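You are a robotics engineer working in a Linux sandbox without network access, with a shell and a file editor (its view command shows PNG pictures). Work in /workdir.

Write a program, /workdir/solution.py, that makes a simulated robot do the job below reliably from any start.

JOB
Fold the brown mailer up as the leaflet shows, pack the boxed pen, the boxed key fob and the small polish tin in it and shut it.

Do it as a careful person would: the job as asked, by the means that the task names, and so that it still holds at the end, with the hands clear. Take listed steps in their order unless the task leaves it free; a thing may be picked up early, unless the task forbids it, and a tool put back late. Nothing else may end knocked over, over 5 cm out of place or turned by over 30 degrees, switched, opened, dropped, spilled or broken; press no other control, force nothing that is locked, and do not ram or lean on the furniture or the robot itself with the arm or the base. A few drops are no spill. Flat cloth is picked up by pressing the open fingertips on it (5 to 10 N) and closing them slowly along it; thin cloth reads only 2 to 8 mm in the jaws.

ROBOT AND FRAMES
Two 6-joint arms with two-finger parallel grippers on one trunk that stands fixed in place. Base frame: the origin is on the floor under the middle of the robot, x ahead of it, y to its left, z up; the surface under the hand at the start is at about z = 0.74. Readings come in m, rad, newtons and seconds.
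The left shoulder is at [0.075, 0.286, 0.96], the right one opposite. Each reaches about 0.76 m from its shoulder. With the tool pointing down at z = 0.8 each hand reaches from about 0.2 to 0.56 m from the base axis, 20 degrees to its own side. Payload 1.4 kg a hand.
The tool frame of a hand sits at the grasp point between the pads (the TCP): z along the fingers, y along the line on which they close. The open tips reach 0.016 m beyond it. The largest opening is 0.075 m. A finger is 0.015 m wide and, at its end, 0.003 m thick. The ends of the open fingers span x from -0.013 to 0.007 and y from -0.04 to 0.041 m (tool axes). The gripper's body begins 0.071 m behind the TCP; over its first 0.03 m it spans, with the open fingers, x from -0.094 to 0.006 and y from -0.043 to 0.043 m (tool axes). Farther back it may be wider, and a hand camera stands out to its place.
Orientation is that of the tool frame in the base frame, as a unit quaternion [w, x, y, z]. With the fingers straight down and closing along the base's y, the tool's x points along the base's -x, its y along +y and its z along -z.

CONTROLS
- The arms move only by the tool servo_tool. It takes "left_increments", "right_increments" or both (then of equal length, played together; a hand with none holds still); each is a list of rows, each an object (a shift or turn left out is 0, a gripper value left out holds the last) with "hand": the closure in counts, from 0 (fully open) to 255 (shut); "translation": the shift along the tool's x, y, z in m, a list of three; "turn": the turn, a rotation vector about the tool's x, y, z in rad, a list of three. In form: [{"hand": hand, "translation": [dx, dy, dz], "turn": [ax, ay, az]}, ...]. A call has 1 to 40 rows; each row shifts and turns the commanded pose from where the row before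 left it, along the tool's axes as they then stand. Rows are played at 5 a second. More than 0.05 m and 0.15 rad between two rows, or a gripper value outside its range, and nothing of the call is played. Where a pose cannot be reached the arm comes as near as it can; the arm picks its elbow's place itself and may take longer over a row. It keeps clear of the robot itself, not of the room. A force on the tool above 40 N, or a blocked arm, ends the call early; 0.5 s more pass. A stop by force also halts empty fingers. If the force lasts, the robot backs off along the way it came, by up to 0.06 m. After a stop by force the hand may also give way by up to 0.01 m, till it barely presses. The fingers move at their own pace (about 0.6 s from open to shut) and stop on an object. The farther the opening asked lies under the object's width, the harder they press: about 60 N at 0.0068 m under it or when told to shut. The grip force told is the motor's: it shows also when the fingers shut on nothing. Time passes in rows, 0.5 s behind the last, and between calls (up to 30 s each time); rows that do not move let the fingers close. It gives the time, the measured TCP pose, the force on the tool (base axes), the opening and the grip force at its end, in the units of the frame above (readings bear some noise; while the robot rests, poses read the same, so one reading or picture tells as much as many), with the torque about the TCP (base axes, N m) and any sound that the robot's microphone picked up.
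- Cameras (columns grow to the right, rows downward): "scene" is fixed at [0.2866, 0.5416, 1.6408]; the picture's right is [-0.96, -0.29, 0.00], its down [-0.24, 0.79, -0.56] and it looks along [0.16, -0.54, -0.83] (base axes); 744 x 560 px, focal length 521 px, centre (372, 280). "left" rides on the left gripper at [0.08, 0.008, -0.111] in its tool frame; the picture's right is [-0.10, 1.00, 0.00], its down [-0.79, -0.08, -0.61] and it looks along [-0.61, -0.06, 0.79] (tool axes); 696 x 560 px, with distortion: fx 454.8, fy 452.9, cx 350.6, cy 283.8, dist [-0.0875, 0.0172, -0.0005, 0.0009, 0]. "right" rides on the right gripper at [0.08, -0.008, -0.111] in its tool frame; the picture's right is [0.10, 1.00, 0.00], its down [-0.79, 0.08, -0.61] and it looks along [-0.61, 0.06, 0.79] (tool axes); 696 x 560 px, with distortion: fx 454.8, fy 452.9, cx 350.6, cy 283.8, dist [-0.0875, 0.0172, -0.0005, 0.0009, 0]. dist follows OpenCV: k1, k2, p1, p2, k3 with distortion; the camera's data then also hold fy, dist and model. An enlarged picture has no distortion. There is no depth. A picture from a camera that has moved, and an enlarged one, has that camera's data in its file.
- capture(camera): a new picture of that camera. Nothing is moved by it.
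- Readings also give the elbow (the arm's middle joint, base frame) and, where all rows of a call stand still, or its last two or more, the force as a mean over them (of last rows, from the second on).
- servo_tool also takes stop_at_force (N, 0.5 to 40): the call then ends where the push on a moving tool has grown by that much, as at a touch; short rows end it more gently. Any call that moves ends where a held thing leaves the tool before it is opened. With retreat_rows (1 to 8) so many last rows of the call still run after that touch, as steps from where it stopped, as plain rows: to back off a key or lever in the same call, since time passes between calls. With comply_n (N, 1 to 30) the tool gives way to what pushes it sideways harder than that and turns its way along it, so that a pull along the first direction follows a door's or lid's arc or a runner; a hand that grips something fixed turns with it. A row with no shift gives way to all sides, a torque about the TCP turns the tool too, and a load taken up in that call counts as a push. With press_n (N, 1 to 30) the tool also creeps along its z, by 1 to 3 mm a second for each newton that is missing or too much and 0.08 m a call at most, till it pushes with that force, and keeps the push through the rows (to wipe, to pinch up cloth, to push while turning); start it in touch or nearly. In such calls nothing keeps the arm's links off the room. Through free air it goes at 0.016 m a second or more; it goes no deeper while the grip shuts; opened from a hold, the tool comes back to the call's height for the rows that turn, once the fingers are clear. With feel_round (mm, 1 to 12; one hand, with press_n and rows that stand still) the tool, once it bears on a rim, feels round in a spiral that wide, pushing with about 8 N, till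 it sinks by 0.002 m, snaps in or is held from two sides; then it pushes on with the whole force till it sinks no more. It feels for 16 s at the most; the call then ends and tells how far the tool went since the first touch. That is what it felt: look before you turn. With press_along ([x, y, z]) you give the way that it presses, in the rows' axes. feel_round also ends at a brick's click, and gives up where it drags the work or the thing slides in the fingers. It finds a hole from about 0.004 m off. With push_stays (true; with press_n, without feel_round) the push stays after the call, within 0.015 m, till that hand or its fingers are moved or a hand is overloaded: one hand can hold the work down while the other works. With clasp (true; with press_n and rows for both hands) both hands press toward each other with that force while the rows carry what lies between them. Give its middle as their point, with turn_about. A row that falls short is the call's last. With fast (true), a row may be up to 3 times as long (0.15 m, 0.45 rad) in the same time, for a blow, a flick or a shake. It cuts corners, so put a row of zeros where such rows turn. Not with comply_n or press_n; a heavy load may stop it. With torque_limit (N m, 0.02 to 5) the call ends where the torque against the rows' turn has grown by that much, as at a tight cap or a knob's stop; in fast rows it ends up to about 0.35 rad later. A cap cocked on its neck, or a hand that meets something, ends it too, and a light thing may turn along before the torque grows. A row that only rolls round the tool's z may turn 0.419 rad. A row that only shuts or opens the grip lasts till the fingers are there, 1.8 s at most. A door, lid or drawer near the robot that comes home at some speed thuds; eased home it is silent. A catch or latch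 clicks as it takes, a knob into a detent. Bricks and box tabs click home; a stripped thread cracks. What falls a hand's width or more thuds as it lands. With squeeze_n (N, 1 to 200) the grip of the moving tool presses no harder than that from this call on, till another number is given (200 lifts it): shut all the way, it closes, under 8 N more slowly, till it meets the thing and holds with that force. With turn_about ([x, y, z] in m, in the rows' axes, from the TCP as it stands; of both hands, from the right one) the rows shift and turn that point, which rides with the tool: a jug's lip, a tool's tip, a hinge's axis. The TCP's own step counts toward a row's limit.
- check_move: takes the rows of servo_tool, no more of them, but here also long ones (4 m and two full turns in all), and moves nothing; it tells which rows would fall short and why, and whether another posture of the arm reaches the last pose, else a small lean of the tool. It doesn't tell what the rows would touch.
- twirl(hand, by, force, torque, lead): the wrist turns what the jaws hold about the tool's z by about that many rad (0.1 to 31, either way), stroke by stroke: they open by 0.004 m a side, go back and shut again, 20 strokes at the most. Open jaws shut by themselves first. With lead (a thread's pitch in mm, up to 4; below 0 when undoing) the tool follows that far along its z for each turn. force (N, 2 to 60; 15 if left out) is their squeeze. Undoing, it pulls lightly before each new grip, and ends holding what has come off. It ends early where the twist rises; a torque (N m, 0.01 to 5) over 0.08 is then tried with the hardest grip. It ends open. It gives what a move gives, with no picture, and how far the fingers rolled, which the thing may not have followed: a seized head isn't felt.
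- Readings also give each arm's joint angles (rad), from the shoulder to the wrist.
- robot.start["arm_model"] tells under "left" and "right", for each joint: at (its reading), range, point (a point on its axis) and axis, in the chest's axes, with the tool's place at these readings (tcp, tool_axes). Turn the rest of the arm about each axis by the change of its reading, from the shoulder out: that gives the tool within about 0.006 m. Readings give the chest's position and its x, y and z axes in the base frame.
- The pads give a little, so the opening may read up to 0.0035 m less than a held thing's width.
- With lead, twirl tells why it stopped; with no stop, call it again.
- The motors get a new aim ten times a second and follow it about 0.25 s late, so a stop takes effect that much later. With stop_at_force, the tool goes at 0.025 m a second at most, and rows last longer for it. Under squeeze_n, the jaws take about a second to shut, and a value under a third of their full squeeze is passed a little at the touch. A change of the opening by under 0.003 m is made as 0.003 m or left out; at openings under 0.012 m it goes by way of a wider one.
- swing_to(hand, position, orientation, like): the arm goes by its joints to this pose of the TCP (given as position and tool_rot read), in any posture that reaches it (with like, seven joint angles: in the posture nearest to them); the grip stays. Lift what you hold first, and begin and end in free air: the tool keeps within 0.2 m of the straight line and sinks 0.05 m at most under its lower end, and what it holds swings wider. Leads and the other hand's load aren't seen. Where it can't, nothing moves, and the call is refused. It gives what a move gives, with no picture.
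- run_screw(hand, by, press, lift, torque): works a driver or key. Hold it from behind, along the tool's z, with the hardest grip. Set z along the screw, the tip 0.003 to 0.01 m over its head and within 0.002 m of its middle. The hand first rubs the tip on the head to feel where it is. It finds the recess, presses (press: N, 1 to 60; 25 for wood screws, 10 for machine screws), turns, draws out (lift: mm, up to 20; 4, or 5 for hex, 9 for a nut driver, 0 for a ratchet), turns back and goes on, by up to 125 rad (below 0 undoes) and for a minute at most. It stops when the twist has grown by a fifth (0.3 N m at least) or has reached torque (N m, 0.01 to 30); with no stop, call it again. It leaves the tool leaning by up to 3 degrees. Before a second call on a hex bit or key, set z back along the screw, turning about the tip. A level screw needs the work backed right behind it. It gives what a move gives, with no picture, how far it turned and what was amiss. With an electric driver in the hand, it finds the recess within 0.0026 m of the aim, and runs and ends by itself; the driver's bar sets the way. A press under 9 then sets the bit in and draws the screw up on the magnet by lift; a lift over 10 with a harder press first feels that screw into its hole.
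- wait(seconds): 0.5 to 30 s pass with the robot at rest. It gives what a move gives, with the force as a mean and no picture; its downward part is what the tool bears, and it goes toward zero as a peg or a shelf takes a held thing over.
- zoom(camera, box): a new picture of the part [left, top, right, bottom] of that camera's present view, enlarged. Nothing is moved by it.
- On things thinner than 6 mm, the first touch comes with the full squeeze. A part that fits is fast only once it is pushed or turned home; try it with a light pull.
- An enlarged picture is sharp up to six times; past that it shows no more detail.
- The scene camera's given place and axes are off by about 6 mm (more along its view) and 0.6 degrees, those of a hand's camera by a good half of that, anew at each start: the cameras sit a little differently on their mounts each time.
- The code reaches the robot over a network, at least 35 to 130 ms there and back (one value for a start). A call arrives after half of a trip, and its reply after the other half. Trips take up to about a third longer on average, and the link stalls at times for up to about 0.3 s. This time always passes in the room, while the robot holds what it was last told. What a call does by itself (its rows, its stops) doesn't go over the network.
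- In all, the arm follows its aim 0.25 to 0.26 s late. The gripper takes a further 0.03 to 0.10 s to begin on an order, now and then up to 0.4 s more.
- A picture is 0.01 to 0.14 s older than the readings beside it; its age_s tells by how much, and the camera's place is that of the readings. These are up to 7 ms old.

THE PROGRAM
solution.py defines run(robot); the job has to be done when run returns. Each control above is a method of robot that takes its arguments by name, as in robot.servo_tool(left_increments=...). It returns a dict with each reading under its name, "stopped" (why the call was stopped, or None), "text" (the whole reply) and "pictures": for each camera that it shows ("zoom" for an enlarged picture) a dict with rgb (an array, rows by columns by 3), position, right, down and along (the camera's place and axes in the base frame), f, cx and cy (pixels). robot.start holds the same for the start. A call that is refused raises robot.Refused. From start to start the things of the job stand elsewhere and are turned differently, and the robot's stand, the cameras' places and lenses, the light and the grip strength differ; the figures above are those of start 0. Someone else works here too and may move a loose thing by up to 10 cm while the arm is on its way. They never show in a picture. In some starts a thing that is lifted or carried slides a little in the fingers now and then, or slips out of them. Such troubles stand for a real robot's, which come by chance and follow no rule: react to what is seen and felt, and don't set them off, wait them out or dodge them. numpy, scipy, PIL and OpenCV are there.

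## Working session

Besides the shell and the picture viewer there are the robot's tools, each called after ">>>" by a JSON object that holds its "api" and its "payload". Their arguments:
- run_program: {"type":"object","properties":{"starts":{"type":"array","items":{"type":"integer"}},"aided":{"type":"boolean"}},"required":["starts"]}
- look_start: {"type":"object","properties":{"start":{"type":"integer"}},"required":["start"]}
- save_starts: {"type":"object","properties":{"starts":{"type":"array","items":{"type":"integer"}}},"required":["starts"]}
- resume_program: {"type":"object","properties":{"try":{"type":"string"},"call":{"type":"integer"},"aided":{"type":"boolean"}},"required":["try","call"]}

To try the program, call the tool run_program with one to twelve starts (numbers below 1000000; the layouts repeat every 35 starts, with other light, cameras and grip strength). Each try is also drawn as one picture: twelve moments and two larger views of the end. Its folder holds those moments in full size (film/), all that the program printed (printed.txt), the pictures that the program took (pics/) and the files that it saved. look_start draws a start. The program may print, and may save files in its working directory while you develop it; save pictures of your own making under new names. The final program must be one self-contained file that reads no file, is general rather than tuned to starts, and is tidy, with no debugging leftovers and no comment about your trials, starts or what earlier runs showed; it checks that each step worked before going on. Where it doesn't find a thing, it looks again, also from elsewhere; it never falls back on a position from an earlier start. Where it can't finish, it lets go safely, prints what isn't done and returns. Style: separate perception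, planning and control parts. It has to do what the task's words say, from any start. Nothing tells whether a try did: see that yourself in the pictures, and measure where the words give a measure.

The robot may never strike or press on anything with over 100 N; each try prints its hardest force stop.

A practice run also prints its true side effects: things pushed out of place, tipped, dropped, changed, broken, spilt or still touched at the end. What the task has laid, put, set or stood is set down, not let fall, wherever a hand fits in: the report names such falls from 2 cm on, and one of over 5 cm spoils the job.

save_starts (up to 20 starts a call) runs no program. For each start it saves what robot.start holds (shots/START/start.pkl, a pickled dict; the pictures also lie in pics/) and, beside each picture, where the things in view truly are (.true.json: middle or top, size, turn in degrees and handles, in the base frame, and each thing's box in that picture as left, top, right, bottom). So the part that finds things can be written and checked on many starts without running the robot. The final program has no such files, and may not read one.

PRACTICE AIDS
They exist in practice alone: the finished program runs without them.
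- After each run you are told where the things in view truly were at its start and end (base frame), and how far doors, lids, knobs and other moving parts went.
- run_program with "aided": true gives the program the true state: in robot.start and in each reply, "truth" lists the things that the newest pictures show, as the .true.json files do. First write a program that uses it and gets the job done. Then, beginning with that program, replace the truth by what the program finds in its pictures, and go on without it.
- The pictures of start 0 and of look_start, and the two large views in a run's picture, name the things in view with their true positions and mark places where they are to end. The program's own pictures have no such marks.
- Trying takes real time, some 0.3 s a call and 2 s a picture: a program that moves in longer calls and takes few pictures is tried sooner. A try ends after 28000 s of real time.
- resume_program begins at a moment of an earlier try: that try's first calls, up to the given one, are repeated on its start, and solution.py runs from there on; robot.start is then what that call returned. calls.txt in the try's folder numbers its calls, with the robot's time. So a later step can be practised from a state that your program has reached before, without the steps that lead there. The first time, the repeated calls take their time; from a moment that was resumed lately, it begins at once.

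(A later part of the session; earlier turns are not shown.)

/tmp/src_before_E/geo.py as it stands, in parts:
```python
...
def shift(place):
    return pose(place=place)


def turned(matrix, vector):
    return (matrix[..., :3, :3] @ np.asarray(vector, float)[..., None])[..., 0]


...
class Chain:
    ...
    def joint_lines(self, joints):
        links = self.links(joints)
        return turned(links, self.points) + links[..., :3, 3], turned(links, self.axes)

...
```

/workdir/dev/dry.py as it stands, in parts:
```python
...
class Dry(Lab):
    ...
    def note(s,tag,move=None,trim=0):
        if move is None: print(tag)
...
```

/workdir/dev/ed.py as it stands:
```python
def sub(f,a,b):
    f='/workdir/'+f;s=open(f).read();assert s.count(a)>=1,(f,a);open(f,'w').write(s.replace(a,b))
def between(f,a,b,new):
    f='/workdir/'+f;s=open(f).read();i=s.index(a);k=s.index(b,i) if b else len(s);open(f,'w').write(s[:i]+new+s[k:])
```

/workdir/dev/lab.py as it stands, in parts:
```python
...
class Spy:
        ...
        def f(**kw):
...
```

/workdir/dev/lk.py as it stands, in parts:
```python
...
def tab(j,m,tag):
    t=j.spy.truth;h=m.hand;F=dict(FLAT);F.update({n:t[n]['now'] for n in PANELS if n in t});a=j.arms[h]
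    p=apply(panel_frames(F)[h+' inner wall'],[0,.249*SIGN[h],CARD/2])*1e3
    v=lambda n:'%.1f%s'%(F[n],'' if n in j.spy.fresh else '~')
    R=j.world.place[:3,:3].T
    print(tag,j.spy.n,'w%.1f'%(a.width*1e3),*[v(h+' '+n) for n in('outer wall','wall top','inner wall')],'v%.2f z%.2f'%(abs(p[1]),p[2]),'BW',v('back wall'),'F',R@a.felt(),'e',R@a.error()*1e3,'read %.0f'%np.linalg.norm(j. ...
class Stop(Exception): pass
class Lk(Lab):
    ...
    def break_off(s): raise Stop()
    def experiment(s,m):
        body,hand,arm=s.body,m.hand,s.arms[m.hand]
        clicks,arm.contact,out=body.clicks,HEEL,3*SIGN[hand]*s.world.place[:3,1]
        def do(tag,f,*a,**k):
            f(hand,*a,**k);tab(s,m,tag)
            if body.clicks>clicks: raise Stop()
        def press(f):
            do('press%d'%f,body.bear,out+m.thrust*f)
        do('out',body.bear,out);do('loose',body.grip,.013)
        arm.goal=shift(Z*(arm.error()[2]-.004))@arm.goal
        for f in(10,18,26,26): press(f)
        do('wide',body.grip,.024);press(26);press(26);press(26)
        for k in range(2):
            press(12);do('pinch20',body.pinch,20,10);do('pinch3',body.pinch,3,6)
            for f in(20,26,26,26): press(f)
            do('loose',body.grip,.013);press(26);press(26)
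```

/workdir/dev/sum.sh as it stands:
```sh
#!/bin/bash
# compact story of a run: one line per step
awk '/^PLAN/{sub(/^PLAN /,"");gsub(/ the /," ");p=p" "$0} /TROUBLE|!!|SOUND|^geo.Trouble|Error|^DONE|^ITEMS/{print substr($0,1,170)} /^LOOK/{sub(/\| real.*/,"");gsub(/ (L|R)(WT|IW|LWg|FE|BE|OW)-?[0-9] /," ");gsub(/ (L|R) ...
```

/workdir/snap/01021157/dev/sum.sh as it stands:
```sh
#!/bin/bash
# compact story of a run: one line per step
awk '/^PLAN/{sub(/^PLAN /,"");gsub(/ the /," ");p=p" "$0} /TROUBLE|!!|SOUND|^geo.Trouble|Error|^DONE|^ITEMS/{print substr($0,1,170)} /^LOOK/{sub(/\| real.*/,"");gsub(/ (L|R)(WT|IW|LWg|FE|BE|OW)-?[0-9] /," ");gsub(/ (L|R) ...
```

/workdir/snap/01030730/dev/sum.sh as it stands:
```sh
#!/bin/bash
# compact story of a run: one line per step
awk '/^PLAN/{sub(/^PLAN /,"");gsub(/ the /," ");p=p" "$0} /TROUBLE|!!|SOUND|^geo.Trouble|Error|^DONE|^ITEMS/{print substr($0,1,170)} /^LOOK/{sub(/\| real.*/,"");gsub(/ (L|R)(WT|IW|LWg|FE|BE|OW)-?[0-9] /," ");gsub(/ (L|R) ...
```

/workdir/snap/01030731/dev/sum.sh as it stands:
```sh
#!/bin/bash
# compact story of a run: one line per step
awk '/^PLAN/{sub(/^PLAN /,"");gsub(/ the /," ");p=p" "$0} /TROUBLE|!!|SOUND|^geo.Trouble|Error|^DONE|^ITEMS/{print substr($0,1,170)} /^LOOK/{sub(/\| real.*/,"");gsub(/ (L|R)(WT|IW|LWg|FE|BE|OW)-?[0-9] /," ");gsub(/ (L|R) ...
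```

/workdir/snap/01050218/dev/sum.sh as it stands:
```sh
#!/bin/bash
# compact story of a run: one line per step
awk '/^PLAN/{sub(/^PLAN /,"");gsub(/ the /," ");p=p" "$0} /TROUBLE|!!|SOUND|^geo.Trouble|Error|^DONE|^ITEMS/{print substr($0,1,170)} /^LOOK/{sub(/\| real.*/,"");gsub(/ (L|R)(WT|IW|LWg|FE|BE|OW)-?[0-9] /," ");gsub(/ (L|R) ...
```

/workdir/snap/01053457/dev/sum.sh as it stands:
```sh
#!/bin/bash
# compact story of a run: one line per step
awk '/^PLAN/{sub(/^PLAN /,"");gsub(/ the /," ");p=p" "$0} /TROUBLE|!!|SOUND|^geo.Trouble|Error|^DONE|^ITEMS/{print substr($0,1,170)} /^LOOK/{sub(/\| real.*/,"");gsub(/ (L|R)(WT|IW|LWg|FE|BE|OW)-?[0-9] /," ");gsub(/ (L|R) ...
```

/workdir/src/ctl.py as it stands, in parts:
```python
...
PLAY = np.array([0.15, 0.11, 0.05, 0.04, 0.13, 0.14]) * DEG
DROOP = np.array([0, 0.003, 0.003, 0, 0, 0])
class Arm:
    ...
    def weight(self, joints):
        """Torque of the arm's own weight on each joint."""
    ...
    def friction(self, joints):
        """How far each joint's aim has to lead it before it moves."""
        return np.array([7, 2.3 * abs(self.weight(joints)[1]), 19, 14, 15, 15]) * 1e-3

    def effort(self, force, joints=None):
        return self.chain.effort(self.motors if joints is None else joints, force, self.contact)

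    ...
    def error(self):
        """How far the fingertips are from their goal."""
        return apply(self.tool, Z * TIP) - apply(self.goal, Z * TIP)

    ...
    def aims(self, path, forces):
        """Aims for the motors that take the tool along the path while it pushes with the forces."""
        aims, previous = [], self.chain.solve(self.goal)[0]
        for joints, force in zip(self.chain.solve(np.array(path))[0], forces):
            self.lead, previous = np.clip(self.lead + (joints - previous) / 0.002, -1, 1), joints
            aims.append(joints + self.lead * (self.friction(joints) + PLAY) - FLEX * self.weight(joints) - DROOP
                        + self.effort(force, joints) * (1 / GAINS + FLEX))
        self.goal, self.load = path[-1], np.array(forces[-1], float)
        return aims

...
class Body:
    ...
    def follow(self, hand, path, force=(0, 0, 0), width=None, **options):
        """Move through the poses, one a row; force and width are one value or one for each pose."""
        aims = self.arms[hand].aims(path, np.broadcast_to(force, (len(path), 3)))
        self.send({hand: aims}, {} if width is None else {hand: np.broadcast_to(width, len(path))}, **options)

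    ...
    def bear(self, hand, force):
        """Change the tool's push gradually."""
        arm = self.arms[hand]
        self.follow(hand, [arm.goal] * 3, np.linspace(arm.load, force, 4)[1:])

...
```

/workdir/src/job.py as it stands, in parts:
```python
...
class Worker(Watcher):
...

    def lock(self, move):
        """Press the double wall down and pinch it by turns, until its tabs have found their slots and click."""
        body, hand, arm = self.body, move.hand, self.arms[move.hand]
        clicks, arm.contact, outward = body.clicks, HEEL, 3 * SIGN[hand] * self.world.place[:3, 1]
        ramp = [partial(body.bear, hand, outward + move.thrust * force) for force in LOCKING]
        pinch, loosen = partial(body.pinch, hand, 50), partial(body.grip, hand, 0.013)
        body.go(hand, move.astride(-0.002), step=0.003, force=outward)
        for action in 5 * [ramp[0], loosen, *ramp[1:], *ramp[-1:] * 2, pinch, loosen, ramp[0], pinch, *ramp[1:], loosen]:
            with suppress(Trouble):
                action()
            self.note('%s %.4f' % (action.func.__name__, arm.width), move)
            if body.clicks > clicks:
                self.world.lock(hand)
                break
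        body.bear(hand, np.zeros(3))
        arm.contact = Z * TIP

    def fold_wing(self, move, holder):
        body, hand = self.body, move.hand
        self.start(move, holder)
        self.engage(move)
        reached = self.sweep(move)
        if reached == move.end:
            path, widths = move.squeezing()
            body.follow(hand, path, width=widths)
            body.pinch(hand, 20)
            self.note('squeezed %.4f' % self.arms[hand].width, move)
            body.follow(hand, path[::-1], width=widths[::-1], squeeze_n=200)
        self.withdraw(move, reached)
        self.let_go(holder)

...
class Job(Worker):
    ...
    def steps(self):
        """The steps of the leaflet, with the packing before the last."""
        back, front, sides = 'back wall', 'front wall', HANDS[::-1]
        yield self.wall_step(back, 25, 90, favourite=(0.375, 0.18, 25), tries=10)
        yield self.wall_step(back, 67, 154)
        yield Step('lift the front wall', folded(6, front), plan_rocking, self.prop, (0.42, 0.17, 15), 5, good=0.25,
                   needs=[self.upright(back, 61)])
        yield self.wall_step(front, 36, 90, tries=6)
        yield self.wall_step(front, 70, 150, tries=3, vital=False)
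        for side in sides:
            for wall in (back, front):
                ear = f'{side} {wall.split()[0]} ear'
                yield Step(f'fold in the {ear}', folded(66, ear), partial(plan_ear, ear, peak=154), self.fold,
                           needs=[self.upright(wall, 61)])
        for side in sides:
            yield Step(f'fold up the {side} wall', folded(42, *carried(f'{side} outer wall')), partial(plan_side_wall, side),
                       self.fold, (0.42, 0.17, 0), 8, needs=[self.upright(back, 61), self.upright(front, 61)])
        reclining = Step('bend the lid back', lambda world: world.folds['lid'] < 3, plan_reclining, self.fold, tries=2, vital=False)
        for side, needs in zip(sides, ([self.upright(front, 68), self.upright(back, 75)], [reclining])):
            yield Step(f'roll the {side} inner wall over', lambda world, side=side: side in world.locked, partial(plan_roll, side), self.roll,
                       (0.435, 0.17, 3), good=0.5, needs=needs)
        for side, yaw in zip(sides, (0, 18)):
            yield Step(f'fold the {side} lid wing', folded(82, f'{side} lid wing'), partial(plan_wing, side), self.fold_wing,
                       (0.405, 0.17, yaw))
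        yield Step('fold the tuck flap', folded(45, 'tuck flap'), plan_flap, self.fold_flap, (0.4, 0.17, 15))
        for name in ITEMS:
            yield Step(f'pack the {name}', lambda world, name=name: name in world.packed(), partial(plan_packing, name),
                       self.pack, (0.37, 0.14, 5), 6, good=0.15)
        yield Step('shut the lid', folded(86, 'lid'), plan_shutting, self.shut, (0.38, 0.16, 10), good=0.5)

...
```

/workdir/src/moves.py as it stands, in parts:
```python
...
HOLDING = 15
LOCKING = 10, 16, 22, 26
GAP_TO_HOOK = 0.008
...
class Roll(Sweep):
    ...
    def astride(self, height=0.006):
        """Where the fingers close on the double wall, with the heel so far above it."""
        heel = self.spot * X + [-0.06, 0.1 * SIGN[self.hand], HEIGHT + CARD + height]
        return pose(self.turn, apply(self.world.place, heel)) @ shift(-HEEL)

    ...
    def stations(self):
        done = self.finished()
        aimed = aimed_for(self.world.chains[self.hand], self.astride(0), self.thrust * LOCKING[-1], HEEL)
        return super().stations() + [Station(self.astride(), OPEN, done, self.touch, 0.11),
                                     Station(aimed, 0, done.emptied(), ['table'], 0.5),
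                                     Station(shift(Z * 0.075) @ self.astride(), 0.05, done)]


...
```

```bash
cd /workdir; python3 - <<'EOF'
import sys;sys.path.insert(0,'dev')
from ed import *
between('src/job.py','    def lock(self, move):','    def fold_wing(','''    def lock(self, move):
        """Press the double wall down and pinch it by turns, until its tabs have found their slots and click."""
        body, hand, arm, seat = self.body, move.hand, self.arms[move.hand], move.astride(-0.002)
        clicks, arm.contact, hardest = body.clicks, HEEL, LOCKING
        outward = 2 * SIGN[hand] * self.world.place[:3, 1]
        turns = [(0, 0, 4), (0.4, 0, 4), (0.7, 0, 3), (1, 0, 12), (1, 0, 12)]
        for share, squeeze in 4 * [(0.5, 20), (1, 25), (0.7, 14), (0.5, 30)]:
            turns += [(share, 0, 3), (share, squeeze, 18), (1, squeeze, 3), (1, 0, 12)]
        for share, squeeze, rows in turns:
            forces = arm.load + np.outer(np.minimum(np.arange(1, rows + 1) / 3, 1), outward + share * hardest * move.thrust - arm.load)
            try:
                body.follow(hand, [seat] * rows, forces, 0 if squeeze else 0.013, squeeze_n=squeeze or 200)
            except Trouble:
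                hardest = max(hardest - 2, 18)
            self.note('lock %.1f %d %.4f' % (share, squeeze, arm.width), move)
            if body.clicks > clicks:
                self.world.lock(hand)
                break
        body.bear(hand, np.zeros(3))
        arm.contact = Z * TIP

''')
sub('src/moves.py','LOCKING = 10, 16, 22, 26','LOCKING = 24')
sub('src/moves.py','LOCKING[-1]','LOCKING')
sub('src/job.py',"(0.435, 0.17, 3), good=0.5, needs=needs)","(0.435, 0.17, 3), 2, good=0.5, needs=needs)")
EOF
cat dev/ed.py; grep -n "def lock" -A3 src/job.py | head; ./snap.sh "    j=restore(robot,'095_start11/ck/0753.pkl');j.work()"
```

```text
def sub(f,a,b):
    f='/workdir/'+f;s=open(f).read();assert s.count(a)>=1,(f,a);open(f,'w').write(s.replace(a,b))
def between(f,a,b,new):
    f='/workdir/'+f;s=open(f).read();i=s.index(a);k=s.index(b,i) if b else len(s);open(f,'w').write(s[:i]+new+s[k:])
383:    def lock(self, move):
384-        """Press the double wall down and pinch it by turns, until its tabs have found their slots and click."""
385-        body, hand, arm, seat = self.body, move.hand, self.arms[move.hand], move.astride(-0.002)
386-        clicks, arm.contact, hardest = body.clicks, HEEL, LOCKING
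ok /workdir/snap/01054050
```

>>> {"api": "resume_program", "payload": {"try": "runs/095_start11", "call": 753, "aided": true}}

```text
start 11: the program ran to its end; ended at 1928 s after 224 calls; force stops 0; side effects: none; picture: runs/100_start11/film.png
truly, at the start (base frame, m): brown mailer middle [0.365, 0.245, 0.741], turned -98.0 degrees; boxed pen middle [0.378, -0.173, 0.766], turned 64.0 degrees; brown mailer inside top [0.369, 0.245, 0.743], turned -98.0 degrees; boxed key fob middle [0.393, -0.098, 0.766], turned 64.0 degrees; small polish tin middle [0.506, -0.161, 0.766], turned 64.0 degrees; brown mailer back wall middle [0.461, 0.231, 0.741], turned to -0.0 degrees (shut 90.0, open 0.0); brown mailer right outer wall middle [0.345, 0.108, 0.741], turned to 0.0 degrees (shut 90.0, open 0.0); brown mailer front wall middle [0.269, 0.259, 0.741], turned to 0.0 degrees (shut 90.0, open 0.0); brown mailer right back ear middle [0.441, 0.105, 0.741], turned to 0.0 degrees (shut 90.0, open 0.0); brown mailer right wall top middle [0.339, 0.069, 0.741], turned to 0.0 degrees (shut 90.0, open 0.0); brown mailer right front ear middle [0.252, 0.133, 0.741], turned to -0.0 degrees (shut 90.0, open 0.0); order board middle [0.421, -0.153, 0.749], turned 64.0 degrees; brown mailer left outer wall middle [0.385, 0.383, 0.741], turned to 0.0 degrees (shut 90.0, open 0.0); brown mailer right inner wall middle [0.334, 0.032, 0.741], turned to 0.0 degrees (shut 90.0, open 0.0); brown mailer lid middle [0.555, 0.217, 0.741], turned to -0.0 degrees (shut 90.0, open 0.0); brown mailer left back ear middle [0.478, 0.358, 0.741], turned to 0.0 degrees (shut 90.0, open 0.0)
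truly, at the end (base frame, m): brown mailer middle [0.417, 0.227, 0.741], turned -85.0 degrees; boxed pen middle [0.378, -0.173, 0.766], turned 64.0 degrees; brown mailer inside top [0.421, 0.227, 0.743], turned -85.0 degrees; boxed key fob middle [0.393, -0.098, 0.766], turned 64.0 degrees; small polish tin middle [0.506, -0.161, 0.766], turned 64.0 degrees; brown mailer right lid wing middle [0.512, 0.116, 0.87], turned to -0.0 degrees (shut 90.0, open 0.0); brown mailer right inner wall middle [0.431, 0.07, 0.791], turned to 71.0 degrees (shut 90.0, open 0.0); brown mailer front wall middle [0.348, 0.221, 0.776], turned to 78.1 degrees (shut 90.0, open 0.0); brown mailer tuck flap middle [0.511, 0.235, 0.961], turned to -0.3 degrees (shut 90.0, open 0.0); brown mailer right front ear middle [0.384, 0.12, 0.781], turned to 81.0 degrees (shut 90.0, open 0.0); brown mailer right wall top middle [0.432, 0.053, 0.759], turned to 40.0 degrees (shut 90.0, open 0.0); brown mailer right back ear middle [0.469, 0.127, 0.781], turned to 81.3 degrees (shut 90.0, open 0.0); brown mailer left front ear middle [0.367, 0.325, 0.781], turned to 86.2 degrees (shut 90.0, open 0.0); brown mailer lid middle [0.502, 0.235, 0.87], turned to 8.9 degrees (shut 90.0, open 0.0); brown mailer right outer wall middle [0.429, 0.089, 0.749], turned to 12.2 degrees (shut 90.0, open 0.0); brown mailer left lid wing middle [0.491, 0.353, 0.87], turned to 1.2 degrees (shut 90.0, open 0.0)
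truly, parts that move: brown mailer back wall turns from 90 (shut) to 0 (open) degrees: -0 at the start, -0 to 83.2 on the way, 75.4 at the end; brown mailer right outer wall turns from 90 (shut) to 0 (open) degrees: 0 at the start, 0 to 90.4 on the way, 12.2 at the end; brown mailer front wall turns from 90 (shut) to 0 (open) degrees: 0 at the start, 0 to 89.2 on the way, 78.1 at the end; brown mailer right back ear turns from 90 (shut) to 0 (open) degrees: 0 at the start, 0 to 98.8 on the way, 81.3 at the end; brown mailer right wall top turns from 90 (shut) to 0 (open) degrees: 0 at the start, 0 to 71.7 on the way, 40 at the end; brown mailer right front ear turns from 90 (shut) to 0 (open) degrees: -0 at the start, -0 to 90 on the way, 81 at the end; brown mailer left outer wall turns from 90 (shut) to 0 (open) degrees: 0 at the start, 0 to 23.6 on the way, 23.6 at the end; brown mailer right inner wall turns from 90 (shut) to 0 (open) degrees: 0 at the start, 0 to 124.4 on the way, 71 at the end
EXC Trouble('could not roll the right inner wall over')
```

```bash
cd /workdir; dev/sum.sh 100_start11; grep -E "lock|grasp|spotted|FOUND|down|squeezed" runs/100_start11/log.txt | cut -c1-130; tail -5 runs/100_start11/log.txt
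```

```text
   !! 788 stopped stopped in row 1 (right hand): the held thing left the tool; the commanded pose is now the measured one
   !! 800 stopped stopped in row 12 (right hand): the arm was blocked; the commanded pose is now the measured one
 roll right inner wall over 0.65> 869 1692s sh0.89 d11 (0.425 0.224 5.3) FW78 BW78 L10 le LOW24 LWT12 re ROW52 RWT48 RIW64 | true RWT41 RIW71 
 roll right inner wall over 0.55> 977 1928s sh0.91 d5 (0.429 0.226 5.1) FW78 BW76 L9 le LOW24 LWT16 re ROW11 RWT46 RIW66 | true RWT40 RIW71 
geo.Trouble: could not roll the right inner wall over
  lock 0.0 0 0.0148 785 1504s [ 8.2  4.9 20. ] F[ 0.8 -0.9 -4.7] k1.6 FW88 BW80 ROW90 RWT46 RIW121
  lock 0.4 0 0.0141 786 1505s [ 9.5  5.9 10.2] F[-1.6 -4.4 -6.1] k1.6 FW88 BW81 ROW90 RWT50 RIW123
  lock 0.7 0 0.0133 787 1506s [ 9.2  6.9 10.7] F[  1.4  -3.2 -13. ] k1.6 FW88 BW82 ROW90 RWT52 RIW121
  lock 1.0 0 0.0126 791 1510s [9.3 6.1 9.8] F[  3.6  -3.4 -21.1] k1.6 FW88 BW82 ROW90 RWT57 RIW118
  lock 1.0 0 0.0126 792 1513s [9.3 5.9 9.1] F[  2.2  -4.7 -21. ] k1.6 FW88 BW82 ROW90 RWT61 RIW114
  lock 0.5 0 0.0129 793 1514s [9.8 5.4 7.6] F[  3.   -1.  -20.3] k1.6 FW88 BW82 ROW90 RWT62 RIW113
  lock 0.5 20 0.0085 794 1519s [10.1  4.1  8.2] F[  3.   -0.5 -20.1] k1.6 FW88 BW83 ROW90 RWT64 RIW116
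  lock 1.0 20 0.0085 795 1520s [9.7 4.6 9.2] F[  4.3  -2.2 -23.9] k1.6 FW88 BW83 ROW90 RWT64 RIW116
  lock 1.0 0 0.0126 796 1523s [9.7 5.8 8.6] F[  2.6  -3.8 -23.7] k1.6 FW88 BW83 ROW90 RWT69 RIW107
  lock 1.0 0 0.0126 797 1524s [9.7 5.8 8.6] F[  2.6  -3.8 -23.7] k1.6 FW88 BW83 ROW90 RWT70 RIW106
  lock 1.0 25 0.0089 798 1528s [9.5 4.3 7.5] F[  4.1  -1.9 -28.4] k1.6 FW88 BW83 ROW90 RWT72 RIW108
  lock 1.0 25 0.0089 799 1530s [9.5 4.3 7.5] F[  4.1  -1.9 -28.4] k1.6 FW88 BW83 ROW90 RWT72 RIW108
   !! 800 stopped stopped in row 12 (right hand): the arm was blocked; the commanded pose is now the measured one
  lock 1.0 0 0.0129 802 1535s [0. 0. 0.] F[ 1.9  1.2 -5.9] k1.6 FW88 BW83 ROW90 RWT69 RIW109
  lock 0.7 0 0.0126 803 1536s [8.5 6.6 9.3] F[  0.   -3.6 -10.8] k1.6 FW88 BW83 ROW90 RWT69 RIW107
  lock 0.7 14 0.0092 804 1540s [8.6 4.9 8.8] F[  0.8  -2.4 -12.7] k1.6 FW88 BW83 ROW90 RWT72 RIW109
  lock 1.0 14 0.0092 805 1542s [ 9.1  6.4 10. ] F[  1.2  -3.1 -16.3] k1.6 FW88 BW83 ROW90 RWT72 RIW109
  lock 1.0 0 0.0129 806 1545s [8.8 7.2 9.5] F[  1.2  -3.7 -16.5] k1.6 FW88 BW83 ROW90 RWT70 RIW109
  lock 0.5 0 0.0129 807 1546s [7.7 5.3 6.3] F[  1.2  -1.  -13.5] k1.6 FW88 BW83 ROW90 RWT70 RIW109
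  lock 0.5 30 0.0089 808 1550s [7.9 3.7 6.3] F[  2.1   0.4 -15.8] k1.6 FW88 BW83 ROW90 RWT71 RIW109
  lock 1.0 30 0.0089 809 1551s [8.8 5.3 9.8] F[  1.3  -2.9 -16.1] k1.6 FW88 BW83 ROW90 RWT71 RIW109
  lock 1.0 0 0.0126 810 1554s [8.7 6.2 9.6] F[ -0.5  -4.9 -14.4] k1.6 FW88 BW83 ROW90 RWT70 RIW109
  lock 0.5 0 0.0126 811 1556s [7.5 4.2 5.9] F[  0.   -1.9 -13.3] k1.6 FW88 BW83 ROW90 RWT70 RIW109
  lock 0.5 20 0.0089 812 1560s [7.9 3.4 6.2] F[  2.1   0.4 -15.5] k1.6 FW87 BW83 ROW90 RWT71 RIW109
  lock 1.0 20 0.0089 813 1561s [8.9 4.8 9.8] F[  1.3  -2.8 -15.8] k1.6 FW87 BW83 ROW90 RWT71 RIW109
  lock 1.0 0 0.0126 814 1564s [8.7 5.5 9.5] F[ -0.6  -4.8 -14. ] k1.6 FW87 BW83 ROW90 RWT70 RIW109
  lock 1.0 0 0.0126 815 1566s [8.8 5.4 9.5] F[ -0.6  -4.8 -14. ] k1.6 FW87 BW83 ROW90 RWT70 RIW109
  lock 1.0 25 0.0089 816 1570s [9.  4.3 9.3] F[  1.6  -1.9 -17.3] k1.6 FW87 BW83 ROW90 RWT70 RIW110
  lock 1.0 25 0.0089 817 1571s [9.  4.3 9.3] F[  1.5  -1.9 -17.3] k1.6 FW87 BW83 ROW90 RWT70 RIW110
  lock 1.0 0 0.0126 818 1574s [9.3 4.9 9.4] F[ -0.8  -4.8 -13.6] k1.6 FW87 BW83 ROW90 RWT70 RIW106
  lock 0.7 0 0.0129 819 1576s [8.1 3.6 6.6] F[ -0.1  -3.  -13.8] k1.6 FW87 BW83 ROW90 RWT70 RIW106
  lock 0.7 14 0.0092 820 1580s [8.5 2.8 6.7] F[  1.9  -0.3 -16.7] k1.6 FW87 BW83 ROW90 RWT70 RIW110
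  lock 1.0 14 0.0092 821 1581s [9.3 4.4 9.3] F[  1.2  -2.2 -16.3] k1.6 FW87 BW83 ROW90 RWT70 RIW110
  lock 1.0 0 0.0129 822 1584s [9.5 5.1 9.4] F[ -1.   -4.9 -13.1] k1.6 FW87 BW83 ROW90 RWT70 RIW106
  lock 0.5 0 0.0129 823 1585s [8.2 3.1 5.5] F[ -0.4  -2.  -12. ] k1.6 FW87 BW83 ROW90 RWT70 RIW106
  lock 0.5 30 0.0089 824 1590s [8.5 2.  6.1] F[  1.8   0.5 -14.6] k1.6 FW87 BW83 ROW90 RWT69 RIW111
  lock 1.0 30 0.0089 825 1591s [9.1 3.4 9.1] F[  2.2  -1.7 -18.6] k1.6 FW87 BW83 ROW90 RWT69 RIW111
  lock 1.0 0 0.0126 826 1594s [9.  4.3 8.8] F[  0.1  -4.  -16.3] k1.6 FW87 BW83 ROW90 RWT70 RIW106
  lock 0.5 0 0.0126 827 1595s [8.4 3.  5.6] F[ -0.2  -1.6 -12.8] k1.6 FW87 BW83 ROW90 RWT70 RIW106
  lock 0.5 20 0.0089 828 1600s [8.5 2.1 5.9] F[  1.8   0.5 -14.6] k1.6 FW87 BW83 ROW90 RWT70 RIW110
  lock 1.0 20 0.0089 829 1601s [9.5 3.4 9.2] F[  1.2  -2.  -16.4] k1.6 FW87 BW83 ROW90 RWT70 RIW110
  lock 1.0 0 0.0126 830 1604s [9.3 3.9 8.8] F[  1.2  -2.9 -15.9] k1.6 FW87 BW83 ROW90 RWT70 RIW109
  lock 1.0 0 0.0126 831 1605s [9.3 3.9 8.8] F[  1.2  -2.9 -15.9] k1.6 FW87 BW83 ROW90 RWT70 RIW109
  lock 1.0 25 0.0089 832 1610s [9.7 2.9 8.6] F[  1.7  -2.1 -17.4] k1.6 FW87 BW83 ROW90 RWT70 RIW110
  lock 1.0 25 0.0089 833 1611s [9.7 2.9 8.6] F[  1.7  -2.1 -17.4] k1.6 FW87 BW83 ROW90 RWT70 RIW110
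  lock 1.0 0 0.0126 834 1614s [9.5 3.6 8.8] F[ -0.4  -4.3 -15.3] k1.6 FW87 BW83 ROW90 RWT70 RIW109
  lock 0.7 0 0.0126 835 1615s [9.  2.8 6.7] F[ -0.4  -2.9 -13.3] k1.6 FW87 BW83 ROW90 RWT70 RIW109
  lock 0.7 14 0.0089 836 1619s [9.4 2.  7.1] F[  1.4  -0.3 -15.9] k1.6 FW87 BW83 ROW90 RWT69 RIW111
  lock 1.0 14 0.0089 837 1621s [9.7 2.6 8.8] F[  0.7  -2.3 -15.4] k1.6 FW87 BW83 ROW90 RWT69 RIW111
  lock 1.0 0 0.0126 838 1624s [9.6 3.3 8.5] F[ -0.5  -4.4 -15. ] k1.6 FW87 BW83 ROW90 RWT70 RIW106
  lock 0.5 0 0.0129 839 1625s [9.1 2.2 5.7] F[ -0.7  -1.9 -11.8] k1.6 FW87 BW83 ROW90 RWT70 RIW106
  lock 0.5 30 0.0089 840 1629s [9.1 1.3 5.8] F[  1.4   0.4 -14. ] k1.6 FW87 BW83 ROW90 RWT70 RIW110
  lock 1.0 30 0.0089 841 1630s [9.8 2.4 8.7] F[  0.8  -2.5 -14.9] k1.6 FW87 BW83 ROW90 RWT70 RIW110
  lock 1.0 0 0.0126 842 1634s [9.7 3.2 8.6] F[ -0.5  -4.3 -15.1] k1.6 FW87 BW83 ROW90 RWT70 RIW106
  lock 0.5 0 0.0126 843 1635s [9.1 2.3 5.8] F[ -0.4  -1.6 -12.5] k1.6 FW87 BW83 ROW90 RWT70 RIW106
  lock 0.5 20 0.0089 844 1640s [9.3 1.3 5.8] F[  1.4   0.5 -14.1] k1.6 FW87 BW83 ROW90 RWT70 RIW110
  lock 1.0 20 0.0089 845 1641s [10.3  2.8  9.4] F[  0.6  -2.8 -14.4] k1.6 FW87 BW83 ROW90 RWT70 RIW110
  lock 1.0 0 0.0129 846 1644s [10.3  3.7  9.1] F[ -1.4  -4.9 -12.5] k1.6 FW87 BW83 ROW90 RWT70 RIW106
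  lock 1.0 0 0.0129 847 1645s [10.3  3.7  9.1] F[ -1.4  -4.9 -12.5] k1.6 FW87 BW83 ROW90 RWT70 RIW106
  lock 1.0 25 0.0089 848 1649s [10.4  2.8  9.1] F[  0.8  -1.9 -15.9] k1.6 FW87 BW83 ROW90 RWT70 RIW110
  lock 1.0 25 0.0089 849 1651s [10.4  2.8  9.1] F[  0.8  -1.9 -15.9] k1.6 FW87 BW83 ROW90 RWT70 RIW110
  lock 1.0 0 0.0126 850 1654s [10.4  3.4  9.1] F[ -1.4  -4.8 -12.5] k1.6 FW87 BW83 ROW90 RWT70 RIW109
  lock 0.7 0 0.0126 851 1655s [9.5 2.2 6.5] F[ -0.7  -2.9 -12.9] k1.6 FW87 BW83 ROW90 RWT70 RIW109
  lock 0.7 14 0.0089 852 1659s [9.6 1.4 6.6] F[  1.3  -0.3 -15.7] k1.6 FW87 BW83 ROW90 RWT70 RIW110
  lock 1.0 14 0.0089 853 1660s [10.5  2.5  9.2] F[  0.4  -2.7 -14.3] k1.6 FW87 BW83 ROW90 RWT70 RIW110
  lock 1.0 0 0.0126 854 1664s [10.4  3.3  9.1] F[ -1.5  -4.8 -12.3] k1.6 FW87 BW83 ROW90 RWT70 RIW109
  lock 0.5 0 0.0126 855 1665s [9.7 1.7 5.7] F[ -0.7  -1.5 -12.1] k1.6 FW87 BW83 ROW90 RWT70 RIW109
  lock 0.5 30 0.0089 856 1669s [9.7 0.6 6.1] F[  1.2   0.5 -13.9] k1.6 FW87 BW83 ROW90 RWT69 RIW111
  lock 1.0 30 0.0089 857 1670s [10.4  2.   9.4] F[  0.4  -2.7 -14.3] k1.6 FW87 BW83 ROW90 RWT69 RIW111
  lock 1.0 0 0.0126 858 1674s [10.3  3.   9.2] F[ -1.5  -4.8 -12.3] k1.6 FW87 BW83 ROW90 RWT70 RIW106
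  lock 0.0 0 0.0133 898 1738s [-1.7  1.5  3.9] F[-1.  -2.1  1.1] k0.5 FW88 BW76 ROW11 RWT58 RIW115
  lock 0.4 0 0.0133 899 1740s [-1.9  0.2 -0.4] F[ 0.3 -2.4 -7.2] k0.5 FW88 BW76 ROW10 RWT60 RIW119
  lock 0.7 0 0.0133 900 1741s [-1.4  1.6  0.3] F[  1.7  -2.6 -14.5] k0.5 FW88 BW76 ROW10 RWT60 RIW119
  lock 1.0 0 0.0133 901 1744s [-2.8 -0.2 -4.9] F[  2.7  -2.3 -22.3] k0.5 FW89 BW76 ROW10 RWT60 RIW119
  lock 1.0 0 0.0133 902 1747s [-2.6 -0.2 -4.7] F[  2.7  -2.3 -22.3] k0.5 FW89 BW76 ROW10 RWT60 RIW119
  lock 0.5 0 0.0133 903 1748s [-1.2  0.  -2.9] F[  3.    0.3 -20.2] k0.5 FW89 BW75 ROW10 RWT60 RIW119
  lock 0.5 20 0.0026 904 1752s [-1.3 -0.  -2.8] F[  3.    0.3 -20.2] k0.5 FW89 BW75 ROW5 RWT57 RIW119
  lock 1.0 20 0.0026 905 1754s [-1.7  0.  -3.3] F[  3.9  -1.7 -21.4] k0.5 FW89 BW75 ROW5 RWT57 RIW119
  lock 1.0 0 0.0126 906 1757s [-0.3  3.2 -2.8] F[  4.3  -3.1 -25. ] k0.5 FW89 BW75 ROW7 RWT58 RIW119
  lock 1.0 0 0.0126 907 1758s [-0.1  3.2 -2.7] F[  4.3  -3.1 -25. ] k0.5 FW89 BW75 ROW7 RWT58 RIW119
  lock 1.0 25 0.0030 908 1763s [-1.2  0.6 -3.6] F[  6.1   1.4 -31.7] k0.5 FW89 BW75 ROW6 RWT57 RIW119
  lock 1.0 25 0.0030 909 1764s [-1.3  0.8 -3.5] F[  6.1   1.4 -31.7] k0.5 FW89 BW75 ROW6 RWT57 RIW119
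  lock 1.0 0 0.0126 910 1767s [ 1.1  4.2 -1.7] F[  4.4  -3.  -25.4] k0.5 FW89 BW75 ROW7 RWT57 RIW119
  lock 0.7 0 0.0126 911 1768s [ 1.7  4.4 -2. ] F[  4.5  -1.  -25.1] k0.5 FW89 BW75 ROW7 RWT57 RIW119
  lock 0.7 14 0.0026 912 1773s [ 1.6  3.1 -1.2] F[  3.6   0.2 -24.6] k0.5 FW89 BW75 ROW12 RWT58 RIW119
  lock 1.0 14 0.0026 913 1774s [ 1.   2.3 -1. ] F[  4.2  -0.9 -24.6] k0.5 FW89 BW75 ROW12 RWT58 RIW119
  lock 1.0 0 0.0126 914 1777s [ 2.3  5.9 -0.3] F[  3.   -4.  -22.4] k0.5 FW89 BW75 ROW12 RWT58 RIW118
  lock 0.5 0 0.0126 915 1778s [ 2.6  5.7 -1.8] F[  3.2  -1.  -21.1] k0.5 FW89 BW75 ROW12 RWT58 RIW118
  lock 0.5 30 0.0026 916 1783s [ 2.5  3.3 -1.5] F[  4.6   1.8 -23.2] k0.5 FW89 BW75 ROW14 RWT58 RIW118
  lock 1.0 30 0.0026 917 1784s [2.1 3.5 0.1] F[  4.4  -1.2 -24.5] k0.5 FW89 BW75 ROW14 RWT58 RIW118
  lock 1.0 0 0.0122 918 1787s [ 3.1  6.6 -0.6] F[  3.6  -3.6 -25.2] k0.5 FW89 BW75 ROW14 RWT58 RIW118
  lock 0.5 0 0.0122 919 1788s [ 3.4  6.6 -1.6] F[  3.1  -1.1 -21.3] k0.5 FW89 BW75 ROW14 RWT58 RIW118
  lock 0.5 20 0.0026 920 1793s [ 3.1  3.9 -1.5] F[  4.4   1.8 -23.2] k0.5 FW89 BW75 ROW15 RWT58 RIW118
  lock 1.0 20 0.0026 921 1794s [2.7 4.3 0.1] F[  4.2  -1.3 -24.5] k0.5 FW89 BW75 ROW15 RWT58 RIW118
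  lock 1.0 0 0.0122 922 1797s [4.1 7.6 0.5] F[  2.8  -4.1 -22.7] k0.5 FW89 BW75 ROW14 RWT58 RIW117
  lock 1.0 0 0.0122 923 1798s [4.1 7.6 0.5] F[  2.8  -4.1 -22.7] k0.5 FW89 BW75 ROW14 RWT58 RIW117
  lock 1.0 25 0.0026 924 1803s [ 2.6  5.1 -1. ] F[  4.2   0.4 -28.4] k0.5 FW89 BW76 ROW10 RWT57 RIW116
  lock 1.0 25 0.0026 925 1804s [ 2.6  5.1 -1. ] F[  4.2   0.4 -28.4] k0.5 FW89 BW76 ROW10 RWT57 RIW116
  lock 1.0 0 0.0122 926 1807s [4.4 7.9 0.5] F[  2.4  -4.2 -22.4] k0.5 FW89 BW76 ROW9 RWT57 RIW115
  lock 0.7 0 0.0122 927 1808s [ 4.9  7.1 -0.6] F[  3.5  -2.3 -23.2] k0.5 FW89 BW76 ROW9 RWT57 RIW115
  lock 0.7 14 0.0030 928 1813s [ 4.   4.5 -1.1] F[  5.1   1.7 -27.8] k0.5 FW89 BW76 ROW8 RWT56 RIW113
  lock 1.0 14 0.0030 929 1814s [3.9 4.7 0. ] F[  3.7  -1.2 -24.7] k0.5 FW89 BW76 ROW8 RWT56 RIW113
  lock 1.0 0 0.0129 930 1817s [4.  7.6 0. ] F[  2.5  -3.5 -24.3] k0.5 FW89 BW76 ROW6 RWT56 RIW112
  lock 0.5 0 0.0129 931 1818s [ 4.3  7.6 -1.3] F[  2.1  -0.8 -20.6] k0.5 FW89 BW76 ROW6 RWT56 RIW112
  lock 0.5 30 0.0022 932 1823s [ 4.6  6.  -0.2] F[  2.6   1.3 -19.9] k0.5 FW89 BW76 ROW6 RWT52 RIW104
  lock 1.0 30 0.0022 933 1824s [3.7 5.8 0.4] F[  3.   -1.3 -23.8] k0.5 FW89 BW76 ROW6 RWT52 RIW104
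  lock 1.0 0 0.0129 934 1828s [4.6 8.8 0.2] F[  2.5  -3.6 -24.4] k0.5 FW89 BW76 ROW5 RWT52 RIW104
  lock 0.5 0 0.0133 935 1829s [ 4.8  8.2 -1.2] F[  1.9  -1.1 -20.5] k0.5 FW89 BW76 ROW5 RWT52 RIW104
  lock 0.5 20 0.0026 936 1833s [ 4.6  5.9 -0.8] F[  3.2   1.8 -22.5] k0.5 FW89 BW76 ROW5 RWT51 RIW98
  lock 1.0 20 0.0026 937 1834s [4.3 6.1 0.7] F[  2.8  -1.6 -23.1] k0.5 FW89 BW76 ROW5 RWT51 RIW98
  lock 1.0 0 0.0133 938 1838s [4.9 8.5 0.5] F[  2.3  -3.6 -24.4] k0.5 FW89 BW75 ROW3 RWT50 RIW98
  lock 1.0 0 0.0133 939 1839s [5.2 8.3 0.6] F[  2.3  -3.6 -24.3] k0.5 FW89 BW75 ROW3 RWT50 RIW98
  lock 1.0 25 0.0026 940 1844s [ 4.3  6.3 -0.5] F[  3.5   0.4 -28.3] k0.5 FW89 BW75 ROW5 RWT50 RIW97
  lock 1.0 25 0.0026 941 1845s [ 4.3  6.3 -0.5] F[  3.5   0.4 -28.3] k0.5 FW89 BW75 ROW5 RWT50 RIW97
  lock 1.0 0 0.0122 942 1848s [5.1 8.9 0.2] F[  1.1  -3.5 -22.7] k0.5 FW89 BW75 ROW3 RWT50 RIW97
  lock 0.7 0 0.0122 943 1849s [ 5.   8.3 -0.9] F[  1.5  -1.7 -22.4] k0.5 FW89 BW75 ROW3 RWT50 RIW97
  lock 0.7 14 0.0033 944 1854s [ 5.4  5.3 -0.8] F[  3.    1.4 -25.5] k0.5 FW89 BW75 ROW4 RWT50 RIW97
  lock 1.0 14 0.0033 945 1855s [5.2 5.4 0.3] F[  2.1  -1.2 -23.5] k0.5 FW89 BW75 ROW4 RWT50 RIW97
  lock 1.0 0 0.0129 946 1858s [5.7 8.5 0.9] F[ -0.2  -4.  -20.1] k0.5 FW89 BW75 ROW2 RWT50 RIW97
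  lock 0.5 0 0.0129 947 1859s [ 5.5  7.5 -0.9] F[  0.1  -0.9 -18.9] k0.5 FW89 BW75 ROW2 RWT50 RIW97
  lock 0.5 30 0.0026 948 1864s [ 6.   6.  -0.8] F[  2.1   1.6 -21.5] k0.5 FW89 BW75 ROW5 RWT50 RIW97
  lock 1.0 30 0.0026 949 1865s [5.8 6.6 1. ] F[  1.7  -1.6 -22.3] k0.5 FW89 BW76 ROW5 RWT50 RIW97
  lock 1.0 0 0.0133 950 1868s [7.  9.1 1.3] F[  0.4  -4.2 -20.8] k0.5 FW89 BW76 ROW3 RWT50 RIW96
  lock 0.5 0 0.0133 951 1869s [ 6.6  8.3 -0.7] F[  0.7  -1.1 -19.6] k0.5 FW89 BW76 ROW3 RWT50 RIW96
  lock 0.5 20 0.0026 952 1874s [ 6.6  5.2 -0.5] F[  3.    1.7 -22.7] k0.5 FW89 BW76 ROW5 RWT50 RIW96
  lock 1.0 20 0.0026 953 1875s [6.8 5.8 1.2] F[  2.3  -1.7 -23. ] k0.5 FW89 BW76 ROW5 RWT50 RIW96
  lock 1.0 0 0.0122 954 1878s [6.5 8.2 0.6] F[  1.2  -3.6 -23.4] k0.5 FW89 BW76 ROW3 RWT50 RIW96
  lock 1.0 0 0.0122 955 1880s [6.6 8.1 0.6] F[  1.2  -3.6 -23.3] k0.5 FW89 BW76 ROW3 RWT50 RIW96
  lock 1.0 25 0.0026 956 1884s [6.  6.2 0.3] F[  2.7   0.  -27.3] k0.5 FW89 BW76 ROW5 RWT50 RIW96
  lock 1.0 25 0.0026 957 1885s [6.  6.2 0.3] F[  2.7   0.  -27.3] k0.5 FW89 BW76 ROW5 RWT50 RIW96
  lock 1.0 0 0.0122 958 1888s [6.3 8.5 0.6] F[  0.4  -3.1 -23.3] k0.5 FW89 BW76 ROW2 RWT49 RIW96
  lock 0.7 0 0.0122 959 1890s [ 6.8  8.6 -0. ] F[  0.4  -1.2 -22. ] k0.5 FW89 BW76 ROW2 RWT49 RIW96
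  lock 0.7 14 0.0033 960 1894s [7.2 5.4 0. ] F[  2.3   1.2 -24.2] k0.5 FW89 BW76 ROW4 RWT49 RIW96
  lock 1.0 14 0.0033 961 1895s [7.2 5.3 1.1] F[  1.1  -1.6 -21.8] k0.5 FW89 BW76 ROW4 RWT49 RIW96
  lock 1.0 0 0.0129 962 1898s [7.5 7.8 1.4] F[ -0.6  -3.9 -20. ] k0.5 FW89 BW76 RWT49 RIW95
  lock 0.5 0 0.0129 963 1900s [ 7.3  6.9 -0.8] F[ -0.4  -0.9 -18.7] k0.5 FW89 BW76 RWT49 RIW95
  lock 0.5 30 0.0022 964 1904s [ 7.6  5.1 -0.6] F[  0.3  -0.5 -19.5] k0.5 FW89 BW76 ROW5 RWT49 RIW95
  lock 1.0 30 0.0022 965 1905s [7.5 6.9 1.2] F[  1.2  -1.9 -21.9] k0.5 FW89 BW76 ROW5 RWT49 RIW95
  lock 1.0 0 0.0129 966 1908s [7.9 9.4 1.4] F[ -0.7  -3.7 -20.8] k0.5 FW89 BW76 ROW2 RWT49 RIW95
    raise Trouble(f'could not {step.goal}' + ''.join(f'; {mishap}' for mishap in mishaps[-1:]))
geo.Trouble: could not roll the right inner wall over

CK fail 977
real 1042 cpu 9
```

```bash
cd /workdir; python3 - <<'EOF'
import sys;sys.path.insert(0,'dev')
from ed import *
sub('src/ctl.py',"    contact = Z * TIP\n","    contact, torque = Z * TIP, np.zeros(3)\n")
sub('src/ctl.py',"""            aims.append(joints + self.lead * (self.friction(joints) + PLAY) - FLEX * self.weight(joints) - DROOP
                        + self.effort(force, joints) * (1 / GAINS + FLEX))""","""            effort = self.effort(force, joints) + self.chain.joint_lines(joints)[1] @ self.torque
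            aims.append(joints + self.lead * (self.friction(joints) + PLAY) - FLEX * self.weight(joints) - DROOP
                        + effort * (1 / GAINS + FLEX))""")
between('dev/lk.py','    def experiment',None,'''    def experiment(s,m):
        body,hand,arm=s.body,m.hand,s.arms[m.hand]
        clicks,arm.contact,out=body.clicks,HEEL,SIGN[hand]*s.world.place[:3,1]
        def do(tag,f,*a,**k):
            f(hand,*a,**k);tab(s,m,tag)
            if body.clicks>clicks: raise Stop()
        def press(f,side=0):
            arm.torque=np.cross(turned(arm.goal,Z*.045-HEEL),side*out)
            do('press%d side%d'%(f,side),body.bear,out*side+m.thrust*f)
        do('loose',body.grip,.014)
        arm.goal=shift(out*(arm.error()@out))@m.astride(.004)
        for side in(4,8,12): press(3,side)
        for f in(10,16,22,22,22): press(f,8)
        for f in(22,22,22,22,22): press(f,0)
        for k in range(2):
            for side in(4,8,11,14,14): press(18,side)
            press(22,14);press(22,8);press(22,0);press(22,0)
''')
EOF
./snap.sh "    import lk;j=restore(robot,'095_start11/ck/0753.pkl',lk.Lk);j.work()"
```

```text
ok /workdir/snap/01060056
```

>>> {"api": "resume_program", "payload": {"try": "runs/095_start11", "call": 753, "aided": true}}

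```text
start 11: the program ran to its end; ended at 1519 s after 45 calls; force stops 0; side effects: mb box front is still touched; mb box right roll is still touched; picture: runs/101_start11/film.png
truly, at the start (base frame, m): brown mailer middle [0.365, 0.245, 0.741], turned -98.0 degrees; boxed pen middle [0.378, -0.173, 0.766], turned 64.0 degrees; brown mailer inside top [0.369, 0.245, 0.743], turned -98.0 degrees; boxed key fob middle [0.393, -0.098, 0.766], turned 64.0 degrees; small polish tin middle [0.506, -0.161, 0.766], turned 64.0 degrees; brown mailer back wall middle [0.461, 0.231, 0.741], turned to -0.0 degrees (shut 90.0, open 0.0); brown mailer right outer wall middle [0.345, 0.108, 0.741], turned to 0.0 degrees (shut 90.0, open 0.0); brown mailer front wall middle [0.269, 0.259, 0.741], turned to 0.0 degrees (shut 90.0, open 0.0); brown mailer right back ear middle [0.441, 0.105, 0.741], turned to 0.0 degrees (shut 90.0, open 0.0); brown mailer right wall top middle [0.339, 0.069, 0.741], turned to 0.0 degrees (shut 90.0, open 0.0); brown mailer right front ear middle [0.252, 0.133, 0.741], turned to -0.0 degrees (shut 90.0, open 0.0); order board middle [0.421, -0.153, 0.749], turned 64.0 degrees; brown mailer left outer wall middle [0.385, 0.383, 0.741], turned to 0.0 degrees (shut 90.0, open 0.0); brown mailer right inner wall middle [0.334, 0.032, 0.741], turned to 0.0 degrees (shut 90.0, open 0.0); brown mailer lid middle [0.555, 0.217, 0.741], turned to -0.0 degrees (shut 90.0, open 0.0); brown mailer left back ear middle [0.478, 0.358, 0.741], turned to 0.0 degrees (shut 90.0, open 0.0)
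truly, at the end (base frame, m): brown mailer middle [0.41, 0.221, 0.741], turned -86.0 degrees; boxed pen middle [0.378, -0.173, 0.766], turned 64.0 degrees; brown mailer inside top [0.414, 0.222, 0.743], turned -86.0 degrees; boxed key fob middle [0.393, -0.098, 0.766], turned 64.0 degrees; brown mailer right outer wall middle [0.418, 0.118, 0.777], turned to 90.1 degrees (shut 90.0, open 0.0); brown mailer right inner wall middle [0.417, 0.125, 0.778], turned to 97.9 degrees (shut 90.0, open 0.0); brown mailer right back ear middle [0.455, 0.124, 0.778], turned to 89.7 degrees (shut 90.0, open 0.0); brown mailer right wall top middle [0.418, 0.122, 0.813], turned to 82.4 degrees (shut 90.0, open 0.0); brown mailer right front ear middle [0.382, 0.119, 0.777], turned to 89.7 degrees (shut 90.0, open 0.0); brown mailer front wall middle [0.348, 0.217, 0.777], turned to 87.7 degrees (shut 90.0, open 0.0); brown mailer left front ear middle [0.368, 0.32, 0.777], turned to 86.4 degrees (shut 90.0, open 0.0); brown mailer right lid wing middle [0.485, 0.108, 0.872], turned to -0.0 degrees (shut 90.0, open 0.0); brown mailer left outer wall middle [0.401, 0.357, 0.755], turned to 23.1 degrees (shut 90.0, open 0.0); brown mailer back wall middle [0.476, 0.226, 0.777], turned to 83.8 degrees (shut 90.0, open 0.0); brown mailer left back ear middle [0.441, 0.331, 0.778], turned to 74.4 degrees (shut 90.0, open 0.0); brown mailer left wall top middle [0.398, 0.392, 0.772], turned to 16.5 degrees (shut 90.0, open 0.0)
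truly, parts that move: brown mailer back wall turns from 90 (shut) to 0 (open) degrees: -0 at the start, -0 to 83.8 on the way, 83.8 at the end; brown mailer right outer wall turns from 90 (shut) to 0 (open) degrees: 0 at the start, 0 to 90.4 on the way, 90.1 at the end; brown mailer front wall turns from 90 (shut) to 0 (open) degrees: 0 at the start, 0 to 88.1 on the way, 87.7 at the end; brown mailer right back ear turns from 90 (shut) to 0 (open) degrees: 0 at the start, 0 to 98.6 on the way, 89.7 at the end; brown mailer right wall top turns from 90 (shut) to 0 (open) degrees: 0 at the start, 0 to 82.4 on the way, 82.4 at the end; brown mailer right front ear turns from 90 (shut) to 0 (open) degrees: -0 at the start, -0 to 90.1 on the way, 89.7 at the end; brown mailer left outer wall turns from 90 (shut) to 0 (open) degrees: 0 at the start, 0 to 23.1 on the way, 23.1 at the end; brown mailer right inner wall turns from 90 (shut) to 0 (open) degrees: 0 at the start, 0 to 124.3 on the way, 97.9 at the end
EXC Stop()
```

```bash
cd /workdir; awk '/^start/{p=1} p' runs/101_start11/log.txt | cut -c1-170 | grep -v "^  File\|^    "
```

```text
start 784 w8.5 90.4 53.9 124.3 v95.72 z8.29 BW 79.9 F [ 0.3  1.3 -3.1] e [ 5.8  3.5 12.6] read 6 gap 0.038 0.10
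loose 785 w14.8 90.3 46.7 122.0 v85.08 z10.19 BW 80.8 F [-1.8 -1.2 -1.9] e [ 6.2  4.6 12.6] read 5 gap 0.038 0.11
   !! 786 stopped stopped in row 3 (right hand): the held thing left the tool; the commanded pose is now the measured one
press3 side4 789 w14.1 90.4 53.7 122.4 v93.25 z8.41 BW 81.5 F [-2.4 -5.9 -1.7] e [ 3.6 -2.6  2.4] read 5 gap 0.069 0.24
press3 side8 790 w14.1 90.4 55.8 121.7 v94.76 z8.13 BW 81.8 F [ -2.8 -12.    0.4] e [ 3.  -5.   0.5] read 11 gap 0.098 0.36
   moved 791 mailer [ 1. -7.  0.] yaw-2 tilt0
press3 side12 791 w14.1 90.4 58.5 121.0 v96.96 z7.81 BW 82.0 F [ -1.8 -15.8  -0.5] e [  2.3 -13.6   0.4] read 15 gap 0.121 0.46
press10 side8 792 w14.1 90.4 59.7 119.9 v97.01 z7.69 BW 82.1 F [ -0.  -11.1 -10.9] e [  2.8 -14.    1. ] read 15 gap 0.126 0.41
press16 side8 793 w14.1 90.3 61.2 118.5 v97.05 z7.54 BW 82.3 F [  0.  -12.5 -12.4] e [  2.6 -14.6   0.3] read 20 gap 0.154 0.49
press22 side8 794 w14.1 90.1 64.7 115.2 v97.12 z7.20 BW 82.5 F [  0.6 -13.8 -16.1] e [  2.2 -15.1  -2.7] read 25 gap 0.181 0.57
press22 side8 795 w14.1 90.0 67.1 112.8 v97.02 z6.95 BW 82.7 F [  0.5 -13.8 -16. ] e [  2.4 -14.9  -2.7] read 25 gap 0.181 0.57
press22 side8 796 w14.1 90.0 69.9 110.2 v97.13 z6.64 BW 82.9 F [  0.5 -13.8 -16. ] e [  2.3 -14.9  -2.7] read 26 gap 0.182 0.57
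press22 side0 797 w14.1 90.0 79.1 100.6 v96.37 z5.59 BW 83.3 F [  4.9  -0.1 -28.5] e [  2.3 -13.1  -2.7] read 25 gap 0.139 0.36
   SOUND 798 click, click
press22 side0 798 w13.7 90.1 82.3 98.0 v97.01 z5.20 BW 83.8 F [  4.8  -0.2 -28.5] e [  2.4 -12.7  -2.9] read 25 gap 0.139 0.36
lk.Stop

CK fail 798
real 157 cpu 2
```

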